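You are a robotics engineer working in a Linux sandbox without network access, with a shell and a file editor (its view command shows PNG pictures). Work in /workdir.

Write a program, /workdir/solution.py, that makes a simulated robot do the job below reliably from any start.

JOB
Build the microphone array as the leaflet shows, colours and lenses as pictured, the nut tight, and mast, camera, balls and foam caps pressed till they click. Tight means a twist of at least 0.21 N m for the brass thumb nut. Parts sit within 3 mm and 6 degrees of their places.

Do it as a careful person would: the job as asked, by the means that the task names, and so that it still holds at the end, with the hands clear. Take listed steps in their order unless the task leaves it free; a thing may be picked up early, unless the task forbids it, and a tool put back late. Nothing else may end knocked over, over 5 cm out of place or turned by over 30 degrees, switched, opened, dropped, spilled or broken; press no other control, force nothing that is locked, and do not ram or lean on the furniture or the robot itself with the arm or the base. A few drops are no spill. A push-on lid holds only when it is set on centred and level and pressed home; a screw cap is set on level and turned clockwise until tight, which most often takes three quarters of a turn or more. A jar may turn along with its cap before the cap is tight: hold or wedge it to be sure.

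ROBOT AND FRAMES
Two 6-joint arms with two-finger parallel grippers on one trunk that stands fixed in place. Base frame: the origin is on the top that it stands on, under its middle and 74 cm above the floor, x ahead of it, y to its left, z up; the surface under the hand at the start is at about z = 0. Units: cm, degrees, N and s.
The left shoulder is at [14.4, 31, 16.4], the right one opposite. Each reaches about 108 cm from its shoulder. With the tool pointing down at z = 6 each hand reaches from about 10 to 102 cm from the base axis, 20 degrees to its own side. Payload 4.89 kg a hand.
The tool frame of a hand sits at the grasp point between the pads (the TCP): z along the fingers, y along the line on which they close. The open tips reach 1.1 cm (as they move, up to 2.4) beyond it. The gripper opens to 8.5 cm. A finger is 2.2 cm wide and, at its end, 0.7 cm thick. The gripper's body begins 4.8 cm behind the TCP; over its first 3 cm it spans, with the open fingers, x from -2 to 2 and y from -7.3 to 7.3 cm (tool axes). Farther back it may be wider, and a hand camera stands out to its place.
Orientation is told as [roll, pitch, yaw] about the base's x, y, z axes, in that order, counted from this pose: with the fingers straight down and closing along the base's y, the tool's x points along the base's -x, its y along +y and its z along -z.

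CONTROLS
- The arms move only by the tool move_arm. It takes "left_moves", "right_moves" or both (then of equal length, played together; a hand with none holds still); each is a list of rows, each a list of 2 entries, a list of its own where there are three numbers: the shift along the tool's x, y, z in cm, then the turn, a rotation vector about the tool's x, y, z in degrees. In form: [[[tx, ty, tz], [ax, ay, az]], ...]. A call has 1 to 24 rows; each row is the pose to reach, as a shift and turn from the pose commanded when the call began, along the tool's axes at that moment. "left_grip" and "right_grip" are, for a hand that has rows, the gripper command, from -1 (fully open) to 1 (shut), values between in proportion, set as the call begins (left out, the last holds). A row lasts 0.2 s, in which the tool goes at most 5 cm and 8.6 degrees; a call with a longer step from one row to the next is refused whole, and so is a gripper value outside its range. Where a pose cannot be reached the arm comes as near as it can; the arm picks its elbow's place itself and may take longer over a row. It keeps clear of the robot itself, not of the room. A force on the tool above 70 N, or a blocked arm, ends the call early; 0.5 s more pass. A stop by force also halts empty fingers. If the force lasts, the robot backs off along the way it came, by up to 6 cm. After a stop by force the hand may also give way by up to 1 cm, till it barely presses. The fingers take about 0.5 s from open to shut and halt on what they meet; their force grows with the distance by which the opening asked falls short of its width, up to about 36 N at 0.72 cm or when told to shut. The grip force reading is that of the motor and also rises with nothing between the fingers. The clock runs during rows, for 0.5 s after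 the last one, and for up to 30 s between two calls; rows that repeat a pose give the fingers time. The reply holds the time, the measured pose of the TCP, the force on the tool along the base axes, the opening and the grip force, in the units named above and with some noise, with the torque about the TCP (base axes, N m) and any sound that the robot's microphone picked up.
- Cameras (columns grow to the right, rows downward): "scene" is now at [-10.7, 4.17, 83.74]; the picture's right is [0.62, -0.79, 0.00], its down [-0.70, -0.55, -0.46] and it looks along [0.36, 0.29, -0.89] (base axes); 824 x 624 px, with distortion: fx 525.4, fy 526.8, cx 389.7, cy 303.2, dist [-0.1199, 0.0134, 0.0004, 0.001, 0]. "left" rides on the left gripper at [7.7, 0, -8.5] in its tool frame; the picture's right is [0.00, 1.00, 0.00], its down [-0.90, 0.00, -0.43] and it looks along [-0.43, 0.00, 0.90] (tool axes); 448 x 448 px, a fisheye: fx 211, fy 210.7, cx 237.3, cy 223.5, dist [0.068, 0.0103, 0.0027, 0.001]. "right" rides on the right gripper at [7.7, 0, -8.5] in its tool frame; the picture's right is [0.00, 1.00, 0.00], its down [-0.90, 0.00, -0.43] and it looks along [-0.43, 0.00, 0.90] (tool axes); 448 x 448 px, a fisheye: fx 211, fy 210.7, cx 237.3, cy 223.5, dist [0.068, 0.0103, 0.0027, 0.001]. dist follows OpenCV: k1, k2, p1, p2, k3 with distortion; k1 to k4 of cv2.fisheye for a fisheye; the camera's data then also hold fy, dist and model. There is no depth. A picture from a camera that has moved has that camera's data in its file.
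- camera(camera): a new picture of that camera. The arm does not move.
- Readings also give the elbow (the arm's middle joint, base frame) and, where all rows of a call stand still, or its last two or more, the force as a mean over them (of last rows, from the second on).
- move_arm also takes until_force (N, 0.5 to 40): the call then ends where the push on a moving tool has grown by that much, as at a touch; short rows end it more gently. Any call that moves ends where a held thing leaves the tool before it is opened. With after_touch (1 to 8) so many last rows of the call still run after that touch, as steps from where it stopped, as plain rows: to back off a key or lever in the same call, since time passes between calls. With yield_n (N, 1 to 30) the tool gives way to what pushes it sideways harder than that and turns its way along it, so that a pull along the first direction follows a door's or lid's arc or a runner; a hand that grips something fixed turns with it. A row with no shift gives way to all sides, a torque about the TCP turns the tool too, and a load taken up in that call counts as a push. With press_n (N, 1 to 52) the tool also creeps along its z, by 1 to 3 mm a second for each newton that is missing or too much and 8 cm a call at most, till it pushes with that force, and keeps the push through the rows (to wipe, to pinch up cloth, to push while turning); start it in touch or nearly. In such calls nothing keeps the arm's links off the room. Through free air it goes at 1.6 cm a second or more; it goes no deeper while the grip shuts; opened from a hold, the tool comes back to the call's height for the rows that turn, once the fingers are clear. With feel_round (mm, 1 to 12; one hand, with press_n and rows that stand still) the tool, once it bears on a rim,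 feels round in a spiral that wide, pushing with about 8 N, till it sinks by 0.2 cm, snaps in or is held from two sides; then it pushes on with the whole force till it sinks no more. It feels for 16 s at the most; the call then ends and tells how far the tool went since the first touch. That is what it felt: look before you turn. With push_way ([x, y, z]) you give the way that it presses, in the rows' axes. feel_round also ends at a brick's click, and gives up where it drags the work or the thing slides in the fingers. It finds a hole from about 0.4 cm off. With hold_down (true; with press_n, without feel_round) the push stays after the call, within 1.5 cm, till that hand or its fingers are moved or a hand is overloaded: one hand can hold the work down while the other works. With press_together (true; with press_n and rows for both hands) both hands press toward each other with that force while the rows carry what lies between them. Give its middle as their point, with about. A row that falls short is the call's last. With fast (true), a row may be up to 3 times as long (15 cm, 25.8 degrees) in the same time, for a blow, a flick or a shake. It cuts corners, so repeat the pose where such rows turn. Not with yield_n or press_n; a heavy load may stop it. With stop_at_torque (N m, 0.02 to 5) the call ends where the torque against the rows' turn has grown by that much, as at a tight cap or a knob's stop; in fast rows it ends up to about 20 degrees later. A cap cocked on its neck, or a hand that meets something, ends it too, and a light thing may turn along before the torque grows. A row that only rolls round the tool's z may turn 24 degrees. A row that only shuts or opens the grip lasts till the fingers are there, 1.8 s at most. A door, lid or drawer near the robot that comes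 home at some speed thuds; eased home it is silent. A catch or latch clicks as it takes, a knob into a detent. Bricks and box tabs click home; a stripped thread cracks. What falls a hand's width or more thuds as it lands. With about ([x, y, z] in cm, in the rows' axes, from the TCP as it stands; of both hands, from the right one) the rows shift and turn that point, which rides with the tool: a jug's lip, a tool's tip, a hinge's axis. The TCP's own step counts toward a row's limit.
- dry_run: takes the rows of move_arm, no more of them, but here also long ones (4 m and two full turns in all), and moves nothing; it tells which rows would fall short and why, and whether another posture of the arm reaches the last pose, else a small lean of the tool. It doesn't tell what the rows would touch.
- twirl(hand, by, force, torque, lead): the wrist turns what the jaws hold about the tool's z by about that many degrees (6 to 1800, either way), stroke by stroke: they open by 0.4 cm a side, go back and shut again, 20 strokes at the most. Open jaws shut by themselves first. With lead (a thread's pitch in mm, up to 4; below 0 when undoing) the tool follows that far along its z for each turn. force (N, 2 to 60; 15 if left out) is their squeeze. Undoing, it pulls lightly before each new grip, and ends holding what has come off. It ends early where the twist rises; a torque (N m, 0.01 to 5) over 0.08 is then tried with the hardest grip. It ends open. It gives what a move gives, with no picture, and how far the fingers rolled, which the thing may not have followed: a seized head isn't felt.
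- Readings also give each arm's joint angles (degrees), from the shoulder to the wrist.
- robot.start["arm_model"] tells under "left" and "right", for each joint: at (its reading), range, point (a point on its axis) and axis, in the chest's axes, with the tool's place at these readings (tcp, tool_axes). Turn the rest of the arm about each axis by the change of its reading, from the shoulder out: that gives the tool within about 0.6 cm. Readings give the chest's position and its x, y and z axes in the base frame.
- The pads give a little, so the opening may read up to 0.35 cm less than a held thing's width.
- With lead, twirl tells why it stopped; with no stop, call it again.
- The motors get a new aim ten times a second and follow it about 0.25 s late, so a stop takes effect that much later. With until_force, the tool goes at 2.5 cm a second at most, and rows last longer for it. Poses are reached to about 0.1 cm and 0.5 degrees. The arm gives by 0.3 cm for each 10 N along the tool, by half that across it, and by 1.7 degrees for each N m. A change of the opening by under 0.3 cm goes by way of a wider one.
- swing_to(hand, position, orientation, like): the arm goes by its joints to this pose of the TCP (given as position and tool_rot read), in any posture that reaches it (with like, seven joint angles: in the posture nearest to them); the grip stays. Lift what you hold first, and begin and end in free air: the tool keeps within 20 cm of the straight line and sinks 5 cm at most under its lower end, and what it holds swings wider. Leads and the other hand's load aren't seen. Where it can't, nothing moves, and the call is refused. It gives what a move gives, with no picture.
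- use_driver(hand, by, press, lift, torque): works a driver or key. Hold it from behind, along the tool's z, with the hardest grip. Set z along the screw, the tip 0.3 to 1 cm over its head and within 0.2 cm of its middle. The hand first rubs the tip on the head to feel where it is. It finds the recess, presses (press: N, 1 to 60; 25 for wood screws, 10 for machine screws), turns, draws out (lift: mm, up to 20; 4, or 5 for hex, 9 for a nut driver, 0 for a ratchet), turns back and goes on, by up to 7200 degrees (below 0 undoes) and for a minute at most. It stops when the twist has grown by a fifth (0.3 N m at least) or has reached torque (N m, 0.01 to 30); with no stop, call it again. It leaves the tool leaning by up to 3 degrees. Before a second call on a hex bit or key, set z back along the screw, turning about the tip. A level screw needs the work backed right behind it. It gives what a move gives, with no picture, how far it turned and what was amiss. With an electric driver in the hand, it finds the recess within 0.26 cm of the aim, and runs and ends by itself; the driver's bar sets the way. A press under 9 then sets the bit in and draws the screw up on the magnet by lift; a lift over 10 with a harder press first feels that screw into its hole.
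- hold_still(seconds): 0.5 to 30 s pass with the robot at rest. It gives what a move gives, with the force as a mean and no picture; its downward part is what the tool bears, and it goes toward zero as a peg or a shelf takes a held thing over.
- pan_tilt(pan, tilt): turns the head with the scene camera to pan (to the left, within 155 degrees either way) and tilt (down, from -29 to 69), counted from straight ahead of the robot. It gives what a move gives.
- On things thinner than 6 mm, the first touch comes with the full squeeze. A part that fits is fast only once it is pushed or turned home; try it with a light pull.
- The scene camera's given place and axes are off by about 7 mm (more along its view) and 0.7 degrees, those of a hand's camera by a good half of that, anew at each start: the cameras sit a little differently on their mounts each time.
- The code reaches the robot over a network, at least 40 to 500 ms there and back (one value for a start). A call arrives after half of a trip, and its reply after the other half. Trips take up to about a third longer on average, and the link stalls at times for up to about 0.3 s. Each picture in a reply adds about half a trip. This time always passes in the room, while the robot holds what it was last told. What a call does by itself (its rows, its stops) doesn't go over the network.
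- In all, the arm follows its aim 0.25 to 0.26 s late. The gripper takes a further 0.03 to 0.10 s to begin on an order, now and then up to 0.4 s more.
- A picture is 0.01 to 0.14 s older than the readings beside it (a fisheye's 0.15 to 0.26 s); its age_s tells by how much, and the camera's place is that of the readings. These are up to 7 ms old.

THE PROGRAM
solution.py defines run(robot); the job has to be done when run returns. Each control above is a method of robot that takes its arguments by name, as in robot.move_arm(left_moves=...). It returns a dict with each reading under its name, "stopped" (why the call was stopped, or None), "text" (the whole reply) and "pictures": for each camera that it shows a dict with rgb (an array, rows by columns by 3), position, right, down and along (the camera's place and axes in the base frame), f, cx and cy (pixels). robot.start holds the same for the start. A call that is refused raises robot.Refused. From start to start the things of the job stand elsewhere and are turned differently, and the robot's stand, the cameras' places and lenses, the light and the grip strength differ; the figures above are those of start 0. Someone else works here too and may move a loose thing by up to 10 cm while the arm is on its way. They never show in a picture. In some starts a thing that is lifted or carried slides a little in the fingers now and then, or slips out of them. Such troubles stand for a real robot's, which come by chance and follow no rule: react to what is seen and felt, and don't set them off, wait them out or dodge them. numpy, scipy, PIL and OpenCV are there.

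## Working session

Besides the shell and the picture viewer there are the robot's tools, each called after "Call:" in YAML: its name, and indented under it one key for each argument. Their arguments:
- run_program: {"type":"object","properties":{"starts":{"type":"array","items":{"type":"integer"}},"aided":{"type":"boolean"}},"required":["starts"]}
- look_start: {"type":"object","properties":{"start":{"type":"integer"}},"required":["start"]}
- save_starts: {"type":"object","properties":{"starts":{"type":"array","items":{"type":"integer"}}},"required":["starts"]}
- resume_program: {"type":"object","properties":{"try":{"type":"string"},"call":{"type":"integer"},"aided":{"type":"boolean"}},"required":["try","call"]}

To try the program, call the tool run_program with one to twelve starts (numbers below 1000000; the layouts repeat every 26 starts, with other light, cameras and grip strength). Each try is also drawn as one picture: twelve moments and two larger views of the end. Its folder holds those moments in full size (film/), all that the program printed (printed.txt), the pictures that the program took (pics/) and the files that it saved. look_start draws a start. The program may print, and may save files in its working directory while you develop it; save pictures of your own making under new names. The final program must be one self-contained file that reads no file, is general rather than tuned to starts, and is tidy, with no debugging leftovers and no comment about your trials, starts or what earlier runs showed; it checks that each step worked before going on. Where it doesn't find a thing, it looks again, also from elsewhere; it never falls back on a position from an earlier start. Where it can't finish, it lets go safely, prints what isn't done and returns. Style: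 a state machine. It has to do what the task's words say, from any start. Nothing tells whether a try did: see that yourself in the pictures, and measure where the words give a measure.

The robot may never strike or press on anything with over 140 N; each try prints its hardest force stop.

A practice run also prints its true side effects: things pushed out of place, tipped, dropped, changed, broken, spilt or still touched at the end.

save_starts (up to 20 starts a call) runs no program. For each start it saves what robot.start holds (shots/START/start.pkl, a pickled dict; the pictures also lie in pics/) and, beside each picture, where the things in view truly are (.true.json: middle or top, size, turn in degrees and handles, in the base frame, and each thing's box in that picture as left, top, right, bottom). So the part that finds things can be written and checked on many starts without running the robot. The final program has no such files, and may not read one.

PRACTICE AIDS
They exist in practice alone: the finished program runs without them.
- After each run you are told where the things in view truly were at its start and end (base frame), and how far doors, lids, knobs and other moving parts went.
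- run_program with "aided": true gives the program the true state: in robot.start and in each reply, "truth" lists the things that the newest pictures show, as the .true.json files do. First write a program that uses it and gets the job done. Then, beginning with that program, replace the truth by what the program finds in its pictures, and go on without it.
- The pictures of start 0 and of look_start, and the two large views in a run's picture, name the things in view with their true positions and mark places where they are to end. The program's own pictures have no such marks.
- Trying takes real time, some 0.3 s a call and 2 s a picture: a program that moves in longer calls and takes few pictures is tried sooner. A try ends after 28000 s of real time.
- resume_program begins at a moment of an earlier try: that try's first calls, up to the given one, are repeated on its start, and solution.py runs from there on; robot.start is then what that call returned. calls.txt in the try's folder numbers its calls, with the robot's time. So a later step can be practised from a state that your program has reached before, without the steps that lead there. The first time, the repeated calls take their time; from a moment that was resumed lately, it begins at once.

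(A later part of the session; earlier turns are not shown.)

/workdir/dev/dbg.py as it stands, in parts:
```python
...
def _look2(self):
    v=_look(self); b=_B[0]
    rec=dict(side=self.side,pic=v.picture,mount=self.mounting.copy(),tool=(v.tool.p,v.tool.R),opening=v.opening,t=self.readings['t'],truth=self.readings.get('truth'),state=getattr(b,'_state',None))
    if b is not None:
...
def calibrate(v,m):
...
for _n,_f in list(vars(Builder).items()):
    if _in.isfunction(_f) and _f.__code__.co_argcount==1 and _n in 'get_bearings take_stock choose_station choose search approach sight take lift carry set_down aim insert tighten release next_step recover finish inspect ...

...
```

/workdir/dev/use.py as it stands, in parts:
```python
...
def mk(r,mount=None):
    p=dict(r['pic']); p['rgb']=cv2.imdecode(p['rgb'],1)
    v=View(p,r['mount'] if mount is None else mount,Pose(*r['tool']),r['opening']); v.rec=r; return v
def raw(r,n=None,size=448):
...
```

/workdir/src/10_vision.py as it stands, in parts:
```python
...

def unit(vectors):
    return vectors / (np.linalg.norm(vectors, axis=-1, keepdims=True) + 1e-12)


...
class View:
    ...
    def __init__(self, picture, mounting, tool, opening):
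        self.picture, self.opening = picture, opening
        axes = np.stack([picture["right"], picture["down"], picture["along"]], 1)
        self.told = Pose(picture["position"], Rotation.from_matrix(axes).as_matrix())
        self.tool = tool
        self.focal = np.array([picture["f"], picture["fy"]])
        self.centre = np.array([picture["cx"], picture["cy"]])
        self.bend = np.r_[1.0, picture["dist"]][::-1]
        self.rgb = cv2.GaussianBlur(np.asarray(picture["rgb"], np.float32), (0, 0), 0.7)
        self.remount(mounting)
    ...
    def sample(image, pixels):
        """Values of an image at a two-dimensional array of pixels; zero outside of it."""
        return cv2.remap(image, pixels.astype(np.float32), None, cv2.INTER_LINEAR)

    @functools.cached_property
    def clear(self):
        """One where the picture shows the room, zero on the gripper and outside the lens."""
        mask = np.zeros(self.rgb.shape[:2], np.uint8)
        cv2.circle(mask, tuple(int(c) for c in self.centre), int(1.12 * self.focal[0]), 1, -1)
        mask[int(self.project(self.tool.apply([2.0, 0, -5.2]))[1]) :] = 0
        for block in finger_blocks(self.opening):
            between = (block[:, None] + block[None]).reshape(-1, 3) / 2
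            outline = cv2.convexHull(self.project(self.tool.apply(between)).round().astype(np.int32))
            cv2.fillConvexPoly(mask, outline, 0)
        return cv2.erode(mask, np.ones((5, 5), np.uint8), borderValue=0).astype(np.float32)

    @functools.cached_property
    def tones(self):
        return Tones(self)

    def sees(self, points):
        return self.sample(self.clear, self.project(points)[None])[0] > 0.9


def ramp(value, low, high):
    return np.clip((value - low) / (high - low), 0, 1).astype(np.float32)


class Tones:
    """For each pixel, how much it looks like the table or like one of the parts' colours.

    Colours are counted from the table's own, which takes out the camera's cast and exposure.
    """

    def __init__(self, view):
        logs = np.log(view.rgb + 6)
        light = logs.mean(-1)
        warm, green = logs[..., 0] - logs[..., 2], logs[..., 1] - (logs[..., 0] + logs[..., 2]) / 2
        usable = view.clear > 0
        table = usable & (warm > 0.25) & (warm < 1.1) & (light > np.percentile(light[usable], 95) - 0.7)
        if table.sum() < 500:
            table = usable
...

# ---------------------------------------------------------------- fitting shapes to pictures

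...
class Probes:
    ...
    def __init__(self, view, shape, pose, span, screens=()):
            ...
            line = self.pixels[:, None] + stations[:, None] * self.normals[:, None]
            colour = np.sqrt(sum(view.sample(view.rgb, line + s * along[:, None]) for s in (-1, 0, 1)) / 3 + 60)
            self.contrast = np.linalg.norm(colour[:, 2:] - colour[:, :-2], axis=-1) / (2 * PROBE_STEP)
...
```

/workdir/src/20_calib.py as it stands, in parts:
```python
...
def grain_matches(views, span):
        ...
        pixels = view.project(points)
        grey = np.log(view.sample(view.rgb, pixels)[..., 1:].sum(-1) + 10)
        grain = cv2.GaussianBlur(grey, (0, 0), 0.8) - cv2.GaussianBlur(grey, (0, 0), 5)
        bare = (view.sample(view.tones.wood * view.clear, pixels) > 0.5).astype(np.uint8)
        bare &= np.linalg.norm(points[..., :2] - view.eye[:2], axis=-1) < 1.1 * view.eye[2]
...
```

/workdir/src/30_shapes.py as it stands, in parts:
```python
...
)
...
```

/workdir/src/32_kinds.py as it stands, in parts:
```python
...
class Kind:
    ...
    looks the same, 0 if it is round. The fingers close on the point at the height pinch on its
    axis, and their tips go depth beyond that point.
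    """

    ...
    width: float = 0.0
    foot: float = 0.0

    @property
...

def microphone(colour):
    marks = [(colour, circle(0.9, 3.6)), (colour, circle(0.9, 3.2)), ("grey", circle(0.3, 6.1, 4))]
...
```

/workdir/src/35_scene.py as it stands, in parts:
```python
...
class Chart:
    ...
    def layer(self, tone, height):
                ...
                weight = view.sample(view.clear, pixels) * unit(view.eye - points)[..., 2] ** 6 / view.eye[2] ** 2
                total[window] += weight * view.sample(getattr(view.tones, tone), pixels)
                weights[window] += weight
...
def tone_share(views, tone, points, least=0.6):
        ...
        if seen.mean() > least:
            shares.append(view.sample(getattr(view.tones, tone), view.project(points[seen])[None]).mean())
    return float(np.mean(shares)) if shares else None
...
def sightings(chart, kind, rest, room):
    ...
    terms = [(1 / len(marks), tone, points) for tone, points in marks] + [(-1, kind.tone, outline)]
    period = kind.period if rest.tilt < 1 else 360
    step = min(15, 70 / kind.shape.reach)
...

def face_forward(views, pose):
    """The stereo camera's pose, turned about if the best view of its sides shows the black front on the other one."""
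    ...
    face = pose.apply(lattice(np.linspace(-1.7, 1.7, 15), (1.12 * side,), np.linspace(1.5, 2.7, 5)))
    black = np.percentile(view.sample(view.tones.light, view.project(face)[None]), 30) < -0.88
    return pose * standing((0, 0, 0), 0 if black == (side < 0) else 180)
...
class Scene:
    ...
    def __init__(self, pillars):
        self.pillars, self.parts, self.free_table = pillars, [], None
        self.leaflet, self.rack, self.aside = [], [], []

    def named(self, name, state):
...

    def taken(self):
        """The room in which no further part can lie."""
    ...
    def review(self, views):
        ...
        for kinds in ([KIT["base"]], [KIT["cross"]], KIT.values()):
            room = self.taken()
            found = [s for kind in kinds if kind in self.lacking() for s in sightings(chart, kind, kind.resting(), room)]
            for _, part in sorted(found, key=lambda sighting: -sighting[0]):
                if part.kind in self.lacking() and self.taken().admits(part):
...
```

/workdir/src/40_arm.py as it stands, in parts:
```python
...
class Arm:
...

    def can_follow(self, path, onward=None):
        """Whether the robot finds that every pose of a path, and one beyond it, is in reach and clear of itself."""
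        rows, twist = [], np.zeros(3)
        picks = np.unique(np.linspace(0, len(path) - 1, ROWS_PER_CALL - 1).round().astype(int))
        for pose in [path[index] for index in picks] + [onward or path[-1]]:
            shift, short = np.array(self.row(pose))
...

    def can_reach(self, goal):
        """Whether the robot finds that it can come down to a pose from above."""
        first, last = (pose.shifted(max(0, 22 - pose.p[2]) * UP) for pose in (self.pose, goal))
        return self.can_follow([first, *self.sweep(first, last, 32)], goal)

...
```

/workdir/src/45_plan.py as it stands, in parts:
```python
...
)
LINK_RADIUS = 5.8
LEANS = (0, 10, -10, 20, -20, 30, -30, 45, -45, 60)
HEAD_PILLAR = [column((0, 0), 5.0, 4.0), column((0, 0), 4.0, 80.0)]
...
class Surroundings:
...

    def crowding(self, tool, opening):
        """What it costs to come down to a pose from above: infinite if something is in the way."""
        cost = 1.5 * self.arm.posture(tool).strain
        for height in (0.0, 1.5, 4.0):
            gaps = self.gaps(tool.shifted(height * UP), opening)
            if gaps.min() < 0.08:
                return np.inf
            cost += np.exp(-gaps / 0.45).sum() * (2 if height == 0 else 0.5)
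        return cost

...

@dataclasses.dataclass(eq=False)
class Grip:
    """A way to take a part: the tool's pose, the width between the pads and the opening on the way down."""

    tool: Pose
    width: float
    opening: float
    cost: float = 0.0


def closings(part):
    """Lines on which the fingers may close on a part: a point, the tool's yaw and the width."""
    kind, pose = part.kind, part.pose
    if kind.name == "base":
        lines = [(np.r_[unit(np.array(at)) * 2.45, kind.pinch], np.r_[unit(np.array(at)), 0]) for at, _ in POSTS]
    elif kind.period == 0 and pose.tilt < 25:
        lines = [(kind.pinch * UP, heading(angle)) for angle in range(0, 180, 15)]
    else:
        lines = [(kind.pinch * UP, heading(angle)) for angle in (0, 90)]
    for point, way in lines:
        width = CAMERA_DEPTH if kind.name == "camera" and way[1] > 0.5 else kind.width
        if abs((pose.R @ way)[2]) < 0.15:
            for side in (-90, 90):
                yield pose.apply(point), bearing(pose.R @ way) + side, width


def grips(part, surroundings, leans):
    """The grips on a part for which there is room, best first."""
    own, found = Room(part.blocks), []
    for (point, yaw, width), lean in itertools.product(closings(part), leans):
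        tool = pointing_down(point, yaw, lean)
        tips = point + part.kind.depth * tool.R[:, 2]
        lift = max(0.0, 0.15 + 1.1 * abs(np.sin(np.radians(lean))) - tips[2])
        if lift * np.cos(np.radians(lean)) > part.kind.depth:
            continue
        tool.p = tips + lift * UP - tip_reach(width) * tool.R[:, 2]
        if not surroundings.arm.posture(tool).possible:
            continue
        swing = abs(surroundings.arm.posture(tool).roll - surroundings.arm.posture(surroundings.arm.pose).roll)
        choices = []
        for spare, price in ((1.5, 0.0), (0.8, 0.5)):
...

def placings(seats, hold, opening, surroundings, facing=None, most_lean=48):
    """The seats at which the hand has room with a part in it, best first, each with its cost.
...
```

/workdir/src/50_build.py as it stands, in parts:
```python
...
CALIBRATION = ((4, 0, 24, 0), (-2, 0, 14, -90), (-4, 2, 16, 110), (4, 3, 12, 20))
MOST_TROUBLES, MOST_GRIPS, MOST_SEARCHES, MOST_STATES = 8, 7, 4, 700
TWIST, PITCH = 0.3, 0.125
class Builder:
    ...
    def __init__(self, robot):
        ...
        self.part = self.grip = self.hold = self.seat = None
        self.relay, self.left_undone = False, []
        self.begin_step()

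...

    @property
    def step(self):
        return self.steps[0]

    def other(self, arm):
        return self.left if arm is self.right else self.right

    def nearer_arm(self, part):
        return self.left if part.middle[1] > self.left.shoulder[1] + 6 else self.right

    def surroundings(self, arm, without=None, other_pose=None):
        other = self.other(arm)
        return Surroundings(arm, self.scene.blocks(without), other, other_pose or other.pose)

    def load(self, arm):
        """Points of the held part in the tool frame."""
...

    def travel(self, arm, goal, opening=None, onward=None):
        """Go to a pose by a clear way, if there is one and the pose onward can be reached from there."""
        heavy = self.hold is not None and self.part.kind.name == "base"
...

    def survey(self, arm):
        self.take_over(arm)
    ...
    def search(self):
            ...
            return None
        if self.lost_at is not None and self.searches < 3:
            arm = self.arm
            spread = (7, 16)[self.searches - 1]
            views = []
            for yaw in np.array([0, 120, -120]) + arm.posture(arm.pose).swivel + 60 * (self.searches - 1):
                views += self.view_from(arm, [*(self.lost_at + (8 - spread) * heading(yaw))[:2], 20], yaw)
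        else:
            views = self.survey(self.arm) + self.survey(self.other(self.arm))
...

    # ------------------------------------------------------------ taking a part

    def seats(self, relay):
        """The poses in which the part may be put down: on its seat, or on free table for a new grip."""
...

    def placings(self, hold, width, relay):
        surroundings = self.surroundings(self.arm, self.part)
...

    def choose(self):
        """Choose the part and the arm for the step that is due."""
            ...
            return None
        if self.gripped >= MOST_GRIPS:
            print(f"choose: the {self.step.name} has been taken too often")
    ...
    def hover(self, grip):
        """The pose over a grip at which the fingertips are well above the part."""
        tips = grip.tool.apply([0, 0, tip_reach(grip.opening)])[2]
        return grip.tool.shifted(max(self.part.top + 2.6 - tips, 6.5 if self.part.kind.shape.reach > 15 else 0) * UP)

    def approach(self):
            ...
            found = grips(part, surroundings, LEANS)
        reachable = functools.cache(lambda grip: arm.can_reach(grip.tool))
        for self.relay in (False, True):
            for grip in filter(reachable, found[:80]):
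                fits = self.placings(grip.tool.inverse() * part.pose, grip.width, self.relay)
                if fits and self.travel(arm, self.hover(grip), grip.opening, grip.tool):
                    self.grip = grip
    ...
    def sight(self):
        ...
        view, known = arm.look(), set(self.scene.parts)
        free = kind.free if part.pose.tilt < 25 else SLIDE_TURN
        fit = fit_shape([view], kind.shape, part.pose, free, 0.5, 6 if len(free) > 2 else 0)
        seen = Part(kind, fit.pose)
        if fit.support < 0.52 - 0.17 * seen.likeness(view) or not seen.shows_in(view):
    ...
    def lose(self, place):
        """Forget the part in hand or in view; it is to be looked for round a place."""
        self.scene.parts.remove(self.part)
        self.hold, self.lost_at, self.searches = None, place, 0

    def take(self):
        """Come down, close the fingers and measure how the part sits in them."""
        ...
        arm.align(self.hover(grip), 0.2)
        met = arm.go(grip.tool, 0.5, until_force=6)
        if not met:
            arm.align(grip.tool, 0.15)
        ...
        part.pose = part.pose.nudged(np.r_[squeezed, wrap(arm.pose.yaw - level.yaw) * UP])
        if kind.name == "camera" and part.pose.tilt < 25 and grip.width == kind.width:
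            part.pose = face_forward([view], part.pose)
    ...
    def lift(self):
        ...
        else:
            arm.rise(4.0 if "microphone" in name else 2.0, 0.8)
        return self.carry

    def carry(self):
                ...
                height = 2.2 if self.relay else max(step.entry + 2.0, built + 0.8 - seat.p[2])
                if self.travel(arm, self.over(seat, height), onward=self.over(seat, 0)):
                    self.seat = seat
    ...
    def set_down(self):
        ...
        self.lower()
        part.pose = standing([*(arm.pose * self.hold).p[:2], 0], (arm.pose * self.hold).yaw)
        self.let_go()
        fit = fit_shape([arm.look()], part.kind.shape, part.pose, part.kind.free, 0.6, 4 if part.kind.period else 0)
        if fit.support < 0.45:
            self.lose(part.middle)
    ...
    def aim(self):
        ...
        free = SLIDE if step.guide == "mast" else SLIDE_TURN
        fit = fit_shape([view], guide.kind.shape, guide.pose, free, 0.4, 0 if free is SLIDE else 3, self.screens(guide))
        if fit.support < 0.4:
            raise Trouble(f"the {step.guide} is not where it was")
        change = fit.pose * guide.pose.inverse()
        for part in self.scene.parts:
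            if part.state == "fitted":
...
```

```bash
cd /workdir && cp -r src /tmp/src_033 && python3 - <<'E'
from dev.ed import sub
f='10_vision.py'
sub(f,"        self.picture, self.opening = picture, opening\n","")
sub(f,"        self.tool = tool\n","        self.tool, self.opening = tool, opening\n")
sub(f,'''np.asarray(picture["rgb"], np.float32), (0, 0), 0.7)''','''np.asarray(picture["rgb"], np.uint8), (0, 0), 0.7)''')
sub(f,'''        """Values of an image at a two-dimensional array of pixels; zero outside of it."""
        return cv2.remap(image, pixels.astype(np.float32), None, cv2.INTER_LINEAR)''','''        """Values of an image of bytes, from zero to one, at a two-dimensional array of pixels; zero outside of it."""
        return cv2.remap(image, pixels.astype(np.float32), None, cv2.INTER_LINEAR) / np.float32(255)''')
sub(f,'"""One where the picture shows the room, zero on the gripper and outside the lens."""','"""White where the picture shows the room, black on the gripper and outside the lens."""')
sub(f,"int(1.12 * self.focal[0]), 1, -1)","int(1.12 * self.focal[0]), 255, -1)")
sub(f,"borderValue=0).astype(np.float32)","borderValue=0)")
s=open('src/'+f).read()
a=s.index("    @functools.cached_property\n    def tones(self):"); b=s.index("# ---------------------------------------------------------------- fitting shapes")
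s=s[:a]+'''    @functools.cached_property
    def tones(self):
        """Images of how much each pixel looks like the table or like one of the parts' colours.

        Colours are counted from the table's own, which takes out the camera's cast and exposure.
        """
        logs = np.log(self.rgb + np.float32(6))
        light = logs.mean(-1)
        warm, green = logs[..., 0] - logs[..., 2], logs[..., 1] - (logs[..., 0] + logs[..., 2]) / 2
        usable = self.clear > 0
        table = usable & (warm > 0.25) & (warm < 1.1) & (light > np.percentile(light[usable], 95) - 0.7)
        if table.sum() < 500:
            table = usable
        light, warm, green = (x - np.median(x[table]) for x in (light, warm, green))
        grey = ramp(np.maximum(np.abs(warm + 0.52) / 0.25, np.abs(green + 0.09) / 0.11), 1.2, 0.8)
        tones = {
            "wood": ramp(np.maximum(np.abs(warm - 0.03) / 0.27, np.abs(green) / 0.12), 1.2, 0.8) * ramp(light, -0.9, -0.7),
            "grey": grey,
            "pale": grey * ramp(light, -0.45, -0.2),
            "dark": grey * ramp(light, -0.2, -0.4),
            "black": grey * ramp(light, -0.7, -0.9),
            "unlit": ramp(light, -0.83, -0.93),
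            "red": ramp(green, -0.14, -0.22) * ramp(warm, -0.15, 0.05),
            "yellow": ramp(green, 0.09, 0.16) * ramp(warm, 0.12, 0.28),
            "green": ramp(green, 0.08, 0.2) * ramp(warm, 0.0, -0.15),
            "blue": ramp(warm, -0.68, -0.85),
        }
        return {name: (255 * tone).astype(np.uint8) for name, tone in tones.items()}

    def tone_at(self, tone, points):
        return self.sample(self.tones[tone], self.project(points)[None])[0]

    def sees(self, points):
        return self.sample(self.clear, self.project(points)[None])[0] > 0.9


'''+s[b:]
s=s.replace('''def unit(vectors):''','''def ramp(value, low, high):
    return np.clip((value - low) / (high - low), 0, 1)


def unit(vectors):''')
s=s.replace("for s in (-1, 0, 1)) / 3 + 60)","for s in (-1, 0, 1)) * 85 + 60)")
open('src/'+f,'w').write(s)
sub('20_calib.py',".sum(-1) + 10)",".sum(-1) + 0.04)")
sub('20_calib.py',"view.sample(view.tones.wood * view.clear, pixels)",'view.sample(view.tones["wood"] & view.clear, pixels)')
sub('35_scene.py',"view.sample(getattr(view.tones, tone), pixels)","view.sample(view.tones[tone], pixels)")
sub('35_scene.py',"view.sample(getattr(view.tones, tone), view.project(points[seen])[None]).mean()","view.tone_at(tone, points[seen]).mean()")
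sub('35_scene.py',"np.percentile(view.sample(view.tones.light, view.project(face)[None]), 30) < -0.88",'view.tone_at("unlit", face).mean() > 0.3')
sub('/workdir/dev/dbg.py',"pic=v.picture,","pic=self.readings['pictures'][self.side],")
sub('/workdir/dev/use.py',"v.rec=r; return v","v.rec=r; v.picture=p; return v")
E
grep -n "tones\.\|Tones" src/*.py; OMP_NUM_THREADS=1 python3 -m dev.t32; cat > dev/t34.py <<'E'
from dev.t19 import *
# calibration and facing with the byte images
for run in ((33,30),(33,42),(33,45)):
    V=views(run)
    for side in ('left','right'):
        idx=[i for i,r in enumerate(V[:28]) if r['side']==side and r['state']=='take_stock'][-4:] if side=='left' else [i for i,r in enumerate(V[:28]) if r['side']==side and r['state']=='take_stock'][:4]
        m,e=calibrate([mk(V[i],np.zeros(6)) for i in idx],np.zeros(6)); ref=[r for r in V if r['side']==side][-1]['mount']
        print(run,side,m-ref,round(e,4))
E
OMP_NUM_THREADS=1 python3 -m dev.t34; cp dev/scenes.pkl /tmp/scenes_old.pkl; OMP_NUM_THREADS=1 python3 -m dev.t9 | cut -c1-150; python3 - <<'E'
import pickle,numpy as np
A,B=pickle.load(open('/tmp/scenes_old.pkl','rb')),pickle.load(open('/workdir/dev/scenes.pkl','rb'))
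print([round(float([R for k,p,R in a[0] if k=='camera'][0][:,0]@[R for k,p,R in b[0] if k=='camera'][0][:,0]),2) for a,b in zip(A,B)])
E
cp /tmp/scenes_old.pkl dev/scenes.pkl
```

```text
src/10_vision.py:373:        return {name: (255 * tone).astype(np.uint8) for name, tone in tones.items()}
import 94
views 127
16
leaflet 181 1.0108659267425537
review 239 12.671911478042603
239 20
(33, 30) left [ 0.   -0.    0.    0.   -0.    0.01] 0.0102
(33, 30) right [-0.   -0.   -0.   -0.    0.01 -0.01] 0.0105
(33, 42) left [ 0.    0.   -0.   -0.   -0.01  0.01] 0.0095
(33, 42) right [-0.01 -0.01 -0.   -0.02  0.03 -0.05] 0.0102
(33, 45) left [ 0.  0. -0.  0. -0. -0.] 0.01
(33, 45) right [ 0.  0. -0.  0. -0.  0.] 0.0092
4 9.3s 2 lack [] miss [] [('cap', array([ 8., 15.]), ''), ('ball', array([14., 14.]), ''), ('ball', array([25., -1.]), ''), ('ball', array([35.,  4.])
0 9.5s 2 lack [] miss [] [('ball', array([38.,  9.]), '')] [56.62 -8.63] 17.5
5 7.9s 2 lack [] miss [] [('ball', array([17., -1.]), ''), ('ball', array([10.,  5.]), ''), ('ball', array([31.,  2.]), '')] [ 56.   -11.15] 17.5
1 7.8s 2 lack [] miss [] [('ball', array([24.,  3.]), ''), ('ball', array([37.,  7.]), ''), ('ball', array([13., 11.]), '')] [ 56.4 -11.4] 17.5
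6 8.8s 2 lack [] miss [] [('cap', array([23., 14.]), ''), ('ball', array([26.,  5.]), ''), ('ball', array([22.,  1.]), ''), ('ball', array([9., 0.]), 
2 8.7s 2 lack [] miss [] [('ball', array([30., -1.]), ''), ('ball', array([20.,  2.]), ''), ('ball', array([ 7., 15.]), '')] [55.97 -9.02] 17.5
7 10.7s 2 lack [] miss [] [('ball', array([13.,  6.]), ''), ('ball', array([25., -1.]), '')] [55.23 -0.8 ] 17.0
3 11.7s 2 lack [] miss [] [('ball', array([10.,  9.]), ''), ('ball', array([23.,  3.]), ''), ('ball', array([41., 11.]), '')] [ 56.19 -11.01] 17.5
8 11.9s 2 lack [] miss [] [('ball', array([22., -3.]), ''), ('ball', array([13., -1.]), ''), ('ball', array([31.,  3.]), '')] [36.21  9.26] 19.5
12 13.0s 2 lack [] miss [] [('ball', array([16.,  1.]), ''), ('ball', array([20., -1.]), ''), ('ball', array([33.,  2.]), '')] [ 56.39 -10.67] 17.5
9 9.8s 2 lack [] miss [] [('ball', array([24.,  7.]), ''), ('ball', array([26., -2.]), '')] [ 56.29 -12.53] 17.5
13 9.4s 2 lack [] miss [] [('ball', array([21., -3.]), ''), ('ball', array([18., -0.]), ''), ('ball', array([39.,  8.]), '')] [ 56.27 -11.8 ] 17.5
10 10.6s 2 lack [] miss [] [('ball', array([15., 10.]), ''), ('ball', array([24., 10.]), ''), ('ball', array([25., -2.]), '')] [36.35  9.1 ] 19.5
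14 10.0s 2 lack [] miss [] [('ball', array([16.,  1.]), ''), ('ball', array([28., -3.]), ''), ('ball', array([11., -0.]), '')] [ 55.29 -12.6 ] 17.0
11 10.8s 2 lack [] miss [] [('ball', array([14.,  2.]), ''), ('ball', array([21.,  3.]), ''), ('ball', array([43., 14.]), '')] [ 56.07 -10.73] 17.5
15 11.7s 2 lack [] miss [] [('ball', array([33.,  2.]), '')] [ 55.57 -11.84] 17.0
16 10.4s 2 lack [] miss [] [('ball', array([43.,  7.]), ''), ('ball', array([19., -3.]), ''), ('ball', array([11.,  3.]), '')] [ 55.96 -10.6 ] 17.5
20 9.6s 2 lack [] miss [] [('ball', array([15., -2.]), ''), ('ball', array([29., -2.]), ''), ('ball', array([39., 11.]), '')] [36.27 10.39] 19.5
21 9.2s 2 lack [] miss [] [('cap', array([ 9., 12.]), ''), ('ball', array([14.,  1.]), ''), ('ball', array([44.,  6.]), ''), ('ball', array([30.,  6.]
17 10.7s 2 lack [] miss [] [('cap', array([31.,  6.]), ''), ('ball', array([43.,  7.]), ''), ('ball', array([29., -1.]), ''), ('ball', array([6., 5.])
22 10.2s 2 lack [] miss [] [('ball', array([17., -2.]), ''), ('ball', array([26.,  6.]), ''), ('ball', array([46., 12.]), '')] [ 55.45 -12.59] 17.0
18 10.4s 2 lack [] miss [] [('ball', array([45.,  8.]), ''), ('ball', array([19.,  1.]), '')] [56.07  0.83] 18.0
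23 9.4s 2 lack [] miss [] [('ball', array([24.,  0.]), ''), ('ball', array([34.,  3.]), '')] [ 56.32 -10.54] 17.5
19 9.7s 2 lack [] miss [] [('ball', array([30., 15.]), ''), ('ball', array([29.,  6.]), '')] [ 55.86 -12.01] 17.5
24 8.1s 2 lack [] miss [] [('cap', array([10.,  7.]), ''), ('ball', array([20., -0.]), ''), ('ball', array([7., 2.]), ''), ('ball', array([24.,  1.]),
25 12.7s 2 lack [] miss [] [('ball', array([10.,  9.]), ''), ('ball', array([28.,  4.]), ''), ('ball', array([35.,  3.]), '')] [56.05 -9.31] 17.5
[1.0, 1.0, 1.0, 1.0, 1.0, 1.0, 1.0, 1.0, 1.0, 1.0, 1.0, 1.0, 1.0, 1.0, 1.0, 1.0, 1.0, 1.0, 1.0, 1.0, 1.0, 1.0, 1.0, 1.0, 1.0, 1.0]
```

```bash
cd /workdir && python3 - <<'E'
from dev.ed import sub
# ---- kinds
f='32_kinds.py'
sub(f,'''    axis, and their tips go depth beyond that point.
    """''','''    axis, and their tips go depth beyond that point. tumbles lists the tilts, each with a spin
    about its own axis, in which it may come to rest after a fall.
    """''')
sub(f,'''    foot: float = 0.0
''','''    tumbles: tuple = ()
    foot: float = 0.0
''')
s=open('src/'+f).read()
a=s.index("    @property\n    def free(self):"); b=s.index("def microphone(colour)")
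s=s[:a]+'''    def resting(self, tilt=0.0, spin=0.0):
        """The pose in which it stands or lies on the table with its first marks over the origin."""
        axes = turn([0, tilt, 0]) @ turn([0, 0, spin])
        return Pose([*(-axes @ self.marks[0][1].mean(0))[:2], -(self.shape.hull @ axes.T)[:, 2].min()], axes)


'''+s[b:]
a=s.index("def microphone(colour)"); b=s.index("@dataclasses.dataclass\nclass Step")
s=s[:a]+'''RACK_FLOOR, RACK_TOP, CAMERA_DEPTH, CROSS_ARM = 0.6, 3.5, 2.25, 1.8
LYING, ON_FACE, FLIPPED = (90, 0), (90, 90), (180, 0)
PLATE_RIM = around(lattice((-6.8, 6.8), (-6.8, 6.8), (PLATE_TOP,))[[0, 1, 3, 2]], 2.5)
BASE_MARKS = [("dark", PLATE_RIM), ("pale", lattice((-1.4, 1.4), (-6.1, -5), (1.65,)))]
CROSS_MARKS = [("pale", np.concatenate([circle(1.4, 0.8, 4, at) for at in ((0, 0), *RINGS.values())]))]
CROSS_MARKS += [(colour, np.outer((0.45, 0.55, 0.65), [*at, 0]) + 0.8 * UP) for colour, at in RINGS.items()]
CAMERA_MARKS = [("grey", lattice((-1.9, -0.7, 0.7, 1.9), (-0.6, 0.6), (3.0,)))]
CAP_MARKS = [("black", np.r_[circle(0.95, 1.2), circle(0.95, 2.5)])]


def microphone(colour):
    marks = [(colour, circle(0.9, 3.6)), (colour, circle(0.9, 3.2)), ("grey", circle(0.3, 6.1, 4))]
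    return Kind(f"{colour} microphone", MIC, marks, 1, 0, 3.7, 0.5, 2.2, ((0, 0), LYING, FLIPPED), RACK_FLOOR)


KIT = {
    kind.name: kind
    for kind in (
        Kind("base", BASE, BASE_MARKS, 1, 360, 2.2, 0.8, 8.1),
        Kind("cross", CROSS, CROSS_MARKS, 1, 360, 0.7, 0.55, 4.66),
        Kind("camera", CAMERA, CAMERA_MARKS, 1, 180, 2.1, 1.0, 4.78, (LYING, ON_FACE, FLIPPED)),
        Kind("mast", MAST, [("grey", circle(0.65, 8.6))], 1, 90, 7.0, 1.5, 2.03, (LYING,)),
        Kind("nut", NUT, [("yellow", circle(1.05, 1.3))], 1, 0, 1.05, 0.55, 2.92, ((47, 0), LYING, FLIPPED)),
        Kind("ball", BALL, [("pale", circle(0.45, 1.8, 6))], 3, 0, 1.75, 0.75, 1.8, ((80, 0),)),
        Kind("mount", MOUNT, [("dark", circle(1.1, 1.6))], 4, 0, 1.35, 0.3, 2.95, ((61, 0), LYING, FLIPPED)),
        Kind("cap", CAP, CAP_MARKS, 4, 0, 1.6, 0.8, 2.9, (LYING,)),
        *(microphone(colour) for colour in RINGS),
    )
}


'''+s[b:]
open('src/'+f,'w').write(s)

# ---- scene
f='35_scene.py'
sub(f,'''    @property
    def marks(self):''','''    @property
    def upright(self):
        return self.pose.tilt < 25

    @property
    def lying(self):
        return 25 <= self.pose.tilt < 135

    @property
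    def free(self):
        """The ways in which a fit may move it on the table."""
        return SLIDE_TURN if self.kind.period or self.lying else SLIDE

    @property
    def marks(self):''')
s=open('src/'+f).read()
a=s.index("    period = kind.period if rest.tilt < 1 else 360"); b=s.index("def face_forward")
s=s[:a]+'''    lying = Part(kind, rest).lying
    period, step = 360 if lying else kind.period, min(15, 70 / kind.shape.reach)
    swing = 0 if not period else 45 if period == 90 else 15 if lying else step
    peaks = chart.peaks(terms, np.arange(0, period or 1, step), 0.45, 1.2)
    peaks = (peak for peak in peaks if in_work_area(peak[1].p) and room.admits(Part(kind, peak[1] * rest)))
    found = []
    for score, place in itertools.islice(peaks, 2 * kind.count + 4):
        part = Part(kind, place * rest)
        views = best_views(chart.views, part.marks)
        if (tone_share(views, "wood", place.apply(outline), 0.3) or 0) > 0.35:
            guesses = [place * standing((0, 0, 0), yaw) * rest for yaw in range(0, 360 if lying else 1, 30)]
            fit = max((fit_shape(views, kind.shape, guess, part.free, 0.5, swing) for guess in guesses), key=Fit.merit)
            if kind.name == "camera" and part.upright:
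                facing = face_forward(best_views(chart.views, part.marks, 12), fit.pose)
                fit = fit_shape(views, kind.shape, facing, SLIDE_TURN, 0.2)
            if fit.support > 0.45 and score * fit.support > 0.28:
                found.append((score * fit.support, Part(kind, fit.pose)))
    return found


'''.replace("key=Fit.merit","key=lambda fit: fit.support")+s[b:]
open('src/'+f,'w').write(s)
sub(f,'''        self.leaflet, self.rack, self.aside = [], [], []
''','''        self.leaflet, self.rack, self.aside, self.fallen = [], [], [], set()
''')
sub(f,'''    def taken(self):''','''    def rests(self, kind):
        """The poses to look for: the one in which a kind is laid out, and all others if one of them may have fallen."""
        return [Pose([0, 0, kind.foot])] + [kind.resting(*tumble) for tumble in kind.tumbles if kind in self.fallen]

    def taken(self):''')
sub(f,'''            room = self.taken()
            found = [s for kind in kinds if kind in self.lacking() for s in sightings(chart, kind, kind.resting(), room)]
''','''            room, wanted = self.taken(), [(kind, rest) for kind in kinds if kind in self.lacking() for rest in self.rests(kind)]
            found = [sighting for kind, rest in wanted for sighting in sightings(chart, kind, rest, room)]
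''')

# ---- arm
f='40_arm.py'
sub(f,'''    def can_follow(self, path, onward=None):
        """Whether the robot finds that every pose of a path, and one beyond it, is in reach and clear of itself."""
        rows, twist = [], np.zeros(3)
        picks = np.unique(np.linspace(0, len(path) - 1, ROWS_PER_CALL - 1).round().astype(int))
        for pose in [path[index] for index in picks] + [onward or path[-1]]:''','''    def can_follow(self, path, onward=()):
        """Whether the robot finds that every pose of a path, and those beyond it, are in reach and clear of itself."""
        rows, twist = [], np.zeros(3)
        picks = np.unique(np.linspace(0, len(path) - 1, ROWS_PER_CALL - len(onward)).round().astype(int))
        for pose in [*(path[index] for index in picks), *onward]:''')
sub(f,'''    def can_reach(self, goal):
        """Whether the robot finds that it can come down to a pose from above."""
        first, last = (pose.shifted(max(0, 22 - pose.p[2]) * UP) for pose in (self.pose, goal))
        return self.can_follow([first, *self.sweep(first, last, 32)], goal)''','''    def can_reach(self, poses):
        """Whether the robot finds that it can come down from above to the first of some poses and go on to the others."""
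        first, last = (pose.shifted(max(0, 22 - pose.p[2]) * UP) for pose in (self.pose, poses[0]))
        return self.can_follow([first, *self.sweep(first, last, 32)], poses)''')

# ---- plan
f='45_plan.py'
sub(f,'LINK_RADIUS = 5.8\n','LINK_RADIUS, RUN_IN, MOST_LEAN = 5.8, 2.5, 62\n')
sub(f,'''    def crowding(self, tool, opening):
        """What it costs to come down to a pose from above: infinite if something is in the way."""
        cost = 1.5 * self.arm.posture(tool).strain
        for height in (0.0, 1.5, 4.0):
            gaps = self.gaps(tool.shifted(height * UP), opening)
            if gaps.min() < 0.08:
                return np.inf
            cost += np.exp(-gaps / 0.45).sum() * (2 if height == 0 else 0.5)
''','''    def crowding(self, tool, opening, back=UP):
        """What it costs to come down to a pose, in the end against the way back: infinite if something is in the way."""
        cost = 1.5 * self.arm.posture(tool).strain
        for shift, weight in ((0 * back, 2), (1.5 * back, 0.5), (RUN_IN * back + 1.5 * UP, 0.5)):
            gaps = self.gaps(tool.shifted(shift), opening)
            if gaps.min() < 0.08:
                return np.inf
            cost += weight * np.exp(-gaps / 0.45).sum()
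''')
s=open('src/'+f).read()
a=s.index("@dataclasses.dataclass(eq=False)\nclass Grip"); b=s.index("def placings(")
s=s[:a]+'''@dataclasses.dataclass(eq=False)
class Grip:
    """A way to take a part: the tool's pose, the width between the pads and the opening on the way down.

    A part in a makeshift grip can only be set down elsewhere, not fitted.
    """

    tool: Pose
    width: float
    opening: float
    makeshift: bool
    cost: float

    @property
    def way_in(self):
        """The last piece of the way, which runs along the fingers."""
        return [self.tool * Pose([0, 0, -RUN_IN]), self.tool]


def closings(part):
    """Lines on which the fingers may close on a part: a point, the tool's yaw and the width."""
    kind, pose, middle = part.kind, part.pose, part.kind.pinch * UP
    if kind.name == "base":
        lines = [(middle + 2.45 * heading(bearing(at)), bearing(at), kind.width) for at, _ in POSTS]
    elif kind.name == "camera":
        lines = [(middle, 0, kind.width), (middle, 90, CAMERA_DEPTH)]
    else:
        lines = [(middle, angle, kind.width) for angle in range(0, 180, 90 if kind.period or part.lying else 15)]
    if kind.name == "cross":
        lines += [(middle + 6.2 * heading(bearing(at)), bearing(at) + 90, CROSS_ARM) for at in RINGS.values()]
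    for point, angle, width in lines:
        way = pose.R @ heading(angle)
        if abs(way[2]) < 0.15:
            for side in (-90, 90):
                yield pose.apply(point), bearing(way) + side, width


def pinches(part, leans):
    """Poses of the tool with a part between the pads and the tips off the table, with the width and a price.

    A fallen part is pinched so that the hand can lean the other way and stand it up, or a flipped one on its side.
    """
    kind = part.kind
    bites = [(0, kind.depth)] + [(aside, 0.3) for aside in (-0.7, 0, 0.7) if not part.upright]
    for (point, yaw, width), lean, (aside, depth) in itertools.product(closings(part), leans, bites):
        tool = pointing_down(point, yaw, lean)
        tips = tool.apply([aside, 0, depth])
        tips[2] = max(tips[2], 0.15 + 1.1 * abs(tool.R[2, 0]))
        aside, _, depth = (tips - point) @ tool.R
        tool.p = tips - tip_reach(width) * tool.R[:, 2]
        slant = max(abs(lean), 180 - (part.pose.inverse() * tool).tilt - 90 * (part.pose.tilt > 135))
        price = slant / 12 + 2.0 * (width != kind.width)
        if not part.upright:
            price += 0.5 * abs(aside) + 2 * max(0, 0.6 - depth)
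        if slant < (15 if kind.name == "cross" else MOST_LEAN) and abs(aside) < 0.9 and depth > 0.2 * (not part.upright):
            yield tool, width, price


def grips(part, surroundings, leans):
    """The grips on a part for which there is room, best first."""
    arm, own, found = surroundings.arm, Room(part.blocks), []
    for tool, width, price in pinches(part, leans):
        if not arm.posture(tool).possible:
            continue
        price += abs(arm.posture(tool).roll - arm.posture(arm.pose).roll) / 600
        makeshift = not part.upright or (part.kind.name == "cross" and width == CROSS_ARM)
        choices = []
        for spare, risk in ((1.5, 0.0), (0.8, 0.5)):
            opening = min(FULL_OPENING, width + spare)
            points, radii = hand_balls(round(opening, 1))
            if own.gaps(tool.apply(points), radii).min() > 0.08:
                cost = surroundings.crowding(tool, opening, -tool.R[:, 2]) + price + risk
                choices.append(Grip(tool, width, opening, makeshift, cost))
        found += sorted(choices, key=lambda grip: grip.cost)[:1]
    return sorted((grip for grip in found if np.isfinite(grip.cost)), key=lambda grip: grip.cost)


'''+s[b:]
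s=s.replace("facing=None, most_lean=48):","facing, most_lean):")
open('src/'+f,'w').write(s)

# ---- build
f='50_build.py'
sub(f,"MOST_TROUBLES, MOST_GRIPS, MOST_SEARCHES, MOST_STATES = 8, 7, 4, 700","MOST_TROUBLES, MOST_GRIPS, MOST_SEARCHES, MOST_STATES = 10, 10, 4, 900")
sub(f,"def travel(self, arm, goal, opening=None, onward=None):\n        \"\"\"Go to a pose by a clear way, if there is one and the pose onward can be reached from there.","def travel(self, arm, goal, opening=None, onward=()):\n        \"\"\"Go to a pose by a clear way, if there is one and the poses onward can be reached from there.")
sub(f,'''        if self.lost_at is not None and self.searches < 3:
''','''        if self.searches > 1:
            self.scene.fallen.add(KIT[self.step.name])
        if self.lost_at is not None and self.searches < 3:
''')
s=open('src/'+f).read()
a=s.index("    def seats(self, relay):"); b=s.index("    def choose(self):")
s=s[:a]+'''    def seats(self):
        """The poses in which the part that is due fits on its seat."""
        step = self.step
        frame = self.station if step.frame == "station" else self.scene.named(step.frame, "fitted")[0].pose
        yaws = range(0, 360, {0: 15, 90: 90}.get(KIT[step.name].period, 360))
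        return [frame * step.seat * standing((0, 0, 0), yaw) for yaw in yaws]

    def stopovers(self, hold):
        """Poses on free table nearby in which the part may be put down for a new grip."""
        part, kind = self.part, self.part.kind
        rests = [kind.resting()]
        if part.pose.tilt > 135:
            rests = [kind.resting(90, side - bearing(hold.R[1])) for side in (-90, 90)]
        turned = [standing((0, 0, 0), yaw) * rest for rest in rests for yaw in range(0, 360, 30)]
        extents = [np.abs(rest.apply(kind.shape.hull)[:, :2]).max() + 0.8 for rest in turned]
        outline = kind.shape.hull[:: 1 + len(kind.shape.hull) // 60]
        room, surroundings = Room(self.scene.blocks(part)), self.surroundings(self.arm, part)
        near = (self.arm.pose if self.hold else part.pose).p
        spots, found = [], []
        for spot, bare in sorted(self.free_spots(min(extents), [self.arm]), key=lambda spot: np.linalg.norm(spot[0] - near)):
            retake = pointing_down(spot + 3 * UP, self.arm.posture(pointing_down(spot)).swivel)
            crowded = room.gaps(spot[None] + UP, 5.0).min() < 3 or surroundings.gaps(retake, 5.0).min() < 2.5
            if crowded or any(np.linalg.norm(spot - other) < 6 for other in spots):
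                continue
            poses = [rest.shifted(spot) for rest, extent in zip(turned, extents) if extent < bare]
            poses = [pose for pose in poses if room.gaps(pose.apply(outline)).min() > 2]
            spots, found = spots + [spot] * bool(poses), found + poses
            if len(spots) == 3:
                break
        return found

    def placings(self, hold, width, relay):
        surroundings, opening = self.surroundings(self.arm, self.part), min(FULL_OPENING, width + 1.0)
        if relay and self.step.name != "base":
            return placings(self.stopovers(hold), hold, opening, surroundings, None, MOST_LEAN)
        most_lean = {"nut": 1.5, "cross": 15}.get(self.step.name, MOST_LEAN)
        return placings(self.seats(), hold, opening, surroundings, self.station.p, most_lean)

'''+s[b:]
open('src/'+f,'w').write(s)
sub(f,'''        tips = grip.tool.apply([0, 0, tip_reach(grip.opening)])[2]
        return grip.tool.shifted(max(self.part.top + 2.6 - tips, 6.5 if self.part.kind.shape.reach > 15 else 0) * UP)''','''        entry = grip.way_in[0]
        tips = entry.apply([0, 0, tip_reach(grip.opening)])[2]
        return entry.shifted(max(self.part.top + 2.6 - tips, 4.0 if self.part.kind.shape.reach > 15 else 0) * UP)''')
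sub(f,'''        reachable = functools.cache(lambda grip: arm.can_reach(grip.tool))
        for self.relay in (False, True):
            for grip in filter(reachable, found[:80]):
                fits = self.placings(grip.tool.inverse() * part.pose, grip.width, self.relay)
                if fits and self.travel(arm, self.hover(grip), grip.opening, grip.tool):''','''        reachable = functools.cache(lambda grip: arm.can_reach(grip.way_in))
        for self.relay in (False, True):
            for grip in filter(reachable, (grip for grip in found[:80] if self.relay or not grip.makeshift)):
                fits = self.placings(grip.tool.inverse() * part.pose, grip.width, self.relay)
                if fits and self.travel(arm, self.hover(grip), grip.opening, grip.way_in):''')
sub(f,'''        free = kind.free if part.pose.tilt < 25 else SLIDE_TURN
        fit = fit_shape([view], kind.shape, part.pose, free, 0.5, 6 if len(free) > 2 else 0)
''','''        fit = fit_shape([view], kind.shape, part.pose, part.free, 0.5, 6)
''')
sub(f,'''        met = arm.go(grip.tool, 0.5, until_force=6)
''','''        met = any(arm.go(pose, 0.5, until_force=6) for pose in grip.way_in)
''')
sub(f,'''if kind.name == "camera" and part.pose.tilt < 25 and''','''if kind.name == "camera" and part.upright and''')
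sub(f,'''        else:
            arm.rise(4.0 if "microphone" in name else 2.0, 0.8)''','''        elif "microphone" in name:
            arm.rise(4.0, 0.8)
        else:
            arm.go(self.grip.way_in[0], 0.8)''')
sub(f,"onward=self.over(seat, 0)):","onward=[self.over(seat, 0)]):")
sub(f,'''        part.pose = standing([*(arm.pose * self.hold).p[:2], 0], (arm.pose * self.hold).yaw)
        self.let_go()
        fit = fit_shape([arm.look()], part.kind.shape, part.pose, part.kind.free, 0.6, 4 if part.kind.period else 0)
''','''        facing_unknown = part.kind.name == "camera" and not part.upright
        part.pose = Pose([*(arm.pose * self.hold).p[:2], self.seat.p[2]], self.seat.R)
        self.let_go()
        if facing_unknown:
            self.lose(part.middle)
            return self.search
        fit = fit_shape([arm.look()], part.kind.shape, part.pose, part.free, 0.6, 4)
''')
sub(f,'''        self.scene.parts.remove(self.part)
        self.hold, self.lost_at''','''        self.scene.parts.remove(self.part)
        if self.gripped:
            self.scene.fallen.add(self.part.kind)
        self.hold, self.lost_at''')
sub(f,"0.4, 0 if free is SLIDE else 3, self.screens(guide))","0.4, 3, self.screens(guide))")
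E
grep -n "\.free\b\|self.frame\|resting" src/*.py | cut -c1-140; OMP_NUM_THREADS=1 timeout 560 python3 -m dev.sim 8 7 11 14 12 19 16 23 5 18
```

```text
src/32_kinds.py:26:    def resting(self, tilt=0.0, spin=0.0):
src/35_scene.py:117:    """Parts of a kind that the chart shows in a resting pose where there is room, with the merit of each."""
src/35_scene.py:135:            fit = max((fit_shape(views, kind.shape, guess, part.free, 0.5, swing) for guess in guesses), key=lambda fit:
src/35_scene.py:211:        return [Pose([0, 0, kind.foot])] + [kind.resting(*tumble) for tumble in kind.tumbles if kind in self.fallen]
src/50_build.py:226:        rests = [kind.resting()]
src/50_build.py:228:            rests = [kind.resting(90, side - bearing(hold.R[1])) for side in (-90, 90)]
src/50_build.py:302:        fit = fit_shape([view], kind.shape, part.pose, part.free, 0.5, 6)
src/50_build.py:383:        fit = fit_shape([arm.look()], part.kind.shape, part.pose, part.free, 0.6, 4)
8 71s 389 calls 2388 rows [47.  0.] edge -30 crossL l10 c3.5 RELAY | set [18. 86.] | capR l10 c1.0 
7 92s 398 calls 2419 rows [46.  1.] edge -30 crossL l10 c3.5 RELAY | set [33. 73.] 
11 52s 391 calls 2425 rows [47. -5.] edge -34 crossL l10 c4.4 RELAY | set [17. 79.] 
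14 68s 392 calls 2433 rows [48. -4.] edge -34 crossL l10 c3.6 RELAY | set [18. 79.] 
12 58s 443 calls 2365 rows [46. -2.] edge -34 crossL l10 c2.0 | nutL l20 c3.1 RELAY | set [26. 75.] 
19 44s 450 calls 2425 rows [50. -3.] edge -34 nutL l20 c2.7 RELAY | set [20. 78.] 
16 46s 379 calls 2439 rows [56. -3.] edge -34 crossL l10 c2.0 | capR l10 c1.2 
23 62s 393 calls 2512 rows [53. -3.] edge -34 mastL l10 c2.3 | crossL l10 c3.6 RELAY | set [23. 78.] 
5 63s 387 calls 2422 rows [47. -5.] edge -34 crossL l10 c3.4 RELAY | set [36. 79.] 
18 50s 376 calls 2327 rows [47. -5.] edge -34 crossL l10 c2.4 | capR l10 c1.1 
```

```bash
cd /workdir && python3 - <<'E'
from dev.ed import sub
f='50_build.py'
sub(f,"        self.relay, self.left_undone = False, []\n","        self.relay, self.work_lost, self.left_undone = False, False, []\n")
sub(f,'''    def survey(self, arm):''','''    def views_round(self, place, spread, height, swing=0):
        """Pictures of a place from three sides, with the camera at a distance to the side of it."""
        yaws = np.array([0, 120, -120]) + self.arm.posture(self.arm.pose).swivel + swing
        stands = [([*(place + (8 - spread) * heading(yaw))[:2], height], yaw) for yaw in yaws]
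        return [view for stand in stands for view in self.view_from(self.arm, *stand)]

    def survey(self, arm):''')
sub(f,'''            arm = self.arm
            spread = (7, 16)[self.searches - 1]
            views = []
            for yaw in np.array([0, 120, -120]) + arm.posture(arm.pose).swivel + 60 * (self.searches - 1):
                views += self.view_from(arm, [*(self.lost_at + (8 - spread) * heading(yaw))[:2], 20], yaw)
''','''            views = self.views_round(self.lost_at, *((7, 20, 0), (16, 20, 60))[self.searches - 1])
''')
sub(f,'''    # ------------------------------------------------------------ taking a part
''','''    def find_work(self):
        """Find what is built so far anew, by its topmost flat part."""
        guide = (self.scene.named("cross", "fitted") or self.scene.named("base", "fitted"))[0]
        views = self.views_round(guide.pose.p, 5, 18 + guide.top, 40 * self.troubles)
        rest, room = Pose(guide.pose.p * UP), Room(self.scene.pillars)
        found = sightings(Chart(views), guide.kind, rest, room) if views else []
        if not found:
            raise Trouble(f"the {guide.kind.name} was not found")
        self.move_work(max(found, key=lambda sighting: sighting[0])[1].pose * guide.pose.inverse())
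        self.work_lost = False
        return self.choose

    def move_work(self, change):
        self.station = change * self.station
        for part in self.scene.parts:
            if part.state == "fitted":
                part.pose = change * part.pose

    # ------------------------------------------------------------ taking a part
''')
sub(f,'''        if self.gripped >= MOST_GRIPS:''','''        if self.work_lost:
            return self.find_work
        if self.gripped >= MOST_GRIPS:''')
sub(f,'''        if fit.support < 0.4:
            raise Trouble(f"the {step.guide} is not where it was")
        change = fit.pose * guide.pose.inverse()
        for part in self.scene.parts:
            if part.state == "fitted":
                part.pose = change * part.pose
''','''        if fit.support < 0.4 or not Part(guide.kind, fit.pose).shows_in(view):
            self.work_lost = True
            raise Trouble(f"the {step.guide} is not where it was")
        change = fit.pose * guide.pose.inverse()
        self.move_work(change)
''')
sub('/workdir/dev/dbg.py',"'get_bearings take_stock","'get_bearings take_stock")
E
cat > dev/t35.py <<'E'
from dev.t19 import *
import collections
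G=collections.defaultdict(list)
for run in [(32,2),(32,3),(32,5),(32,12),(32,15),(33,30),(33,33),(33,39),(33,40),(33,42),(33,43),(33,45)]:
    for i,r in enumerate(views(run)):
        if r['state']!='aim': continue
        v=mk(r); P=parts(r); st=[s for s in STEPS if s.name==r['step']][0]; g=[p for p in P if p.kind.name==st.guide][0]
        own,wood=(tone_share([v],t,g.marks,0.3) for t in (g.kind.tone,'wood'))
        G[st.name.split()[-1]].append((own if own is not None else -1,wood if wood is not None else -1,g.shows_in(v)))
for k,x in G.items():
    x=np.array(x); print(k,len(x),'own',np.percentile(x[:,0],[0,10,50]),'wood',np.percentile(x[:,1],[50,90,100]),'fails',int((x[:,2]==0).sum()))
E
OMP_NUM_THREADS=1 python3 -m dev.t35
```

```text
camera 13 own [0.77 0.87 0.93] wood [0.05 0.06 0.06] fails 0
ball 36 own [0.79 0.81 0.86] wood [0. 0. 0.] fails 0
mast 12 own [0.78 0.8  0.84] wood [0.05 0.08 0.08] fails 0
cross 12 own [1. 1. 1.] wood [0. 0. 0.] fails 0
nut 12 own [0.91 0.92 0.92] wood [0.   0.   0.01] fails 0
mount 48 own [0.14 0.2  0.45] wood [0.   0.06 0.09] fails 0
microphone 50 own [0.01 0.04 0.1 ] wood [0.05 0.08 0.11] fails 0
cap 48 own [0.   0.04 0.11] wood [0.05 0.09 0.31] fails 1
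```

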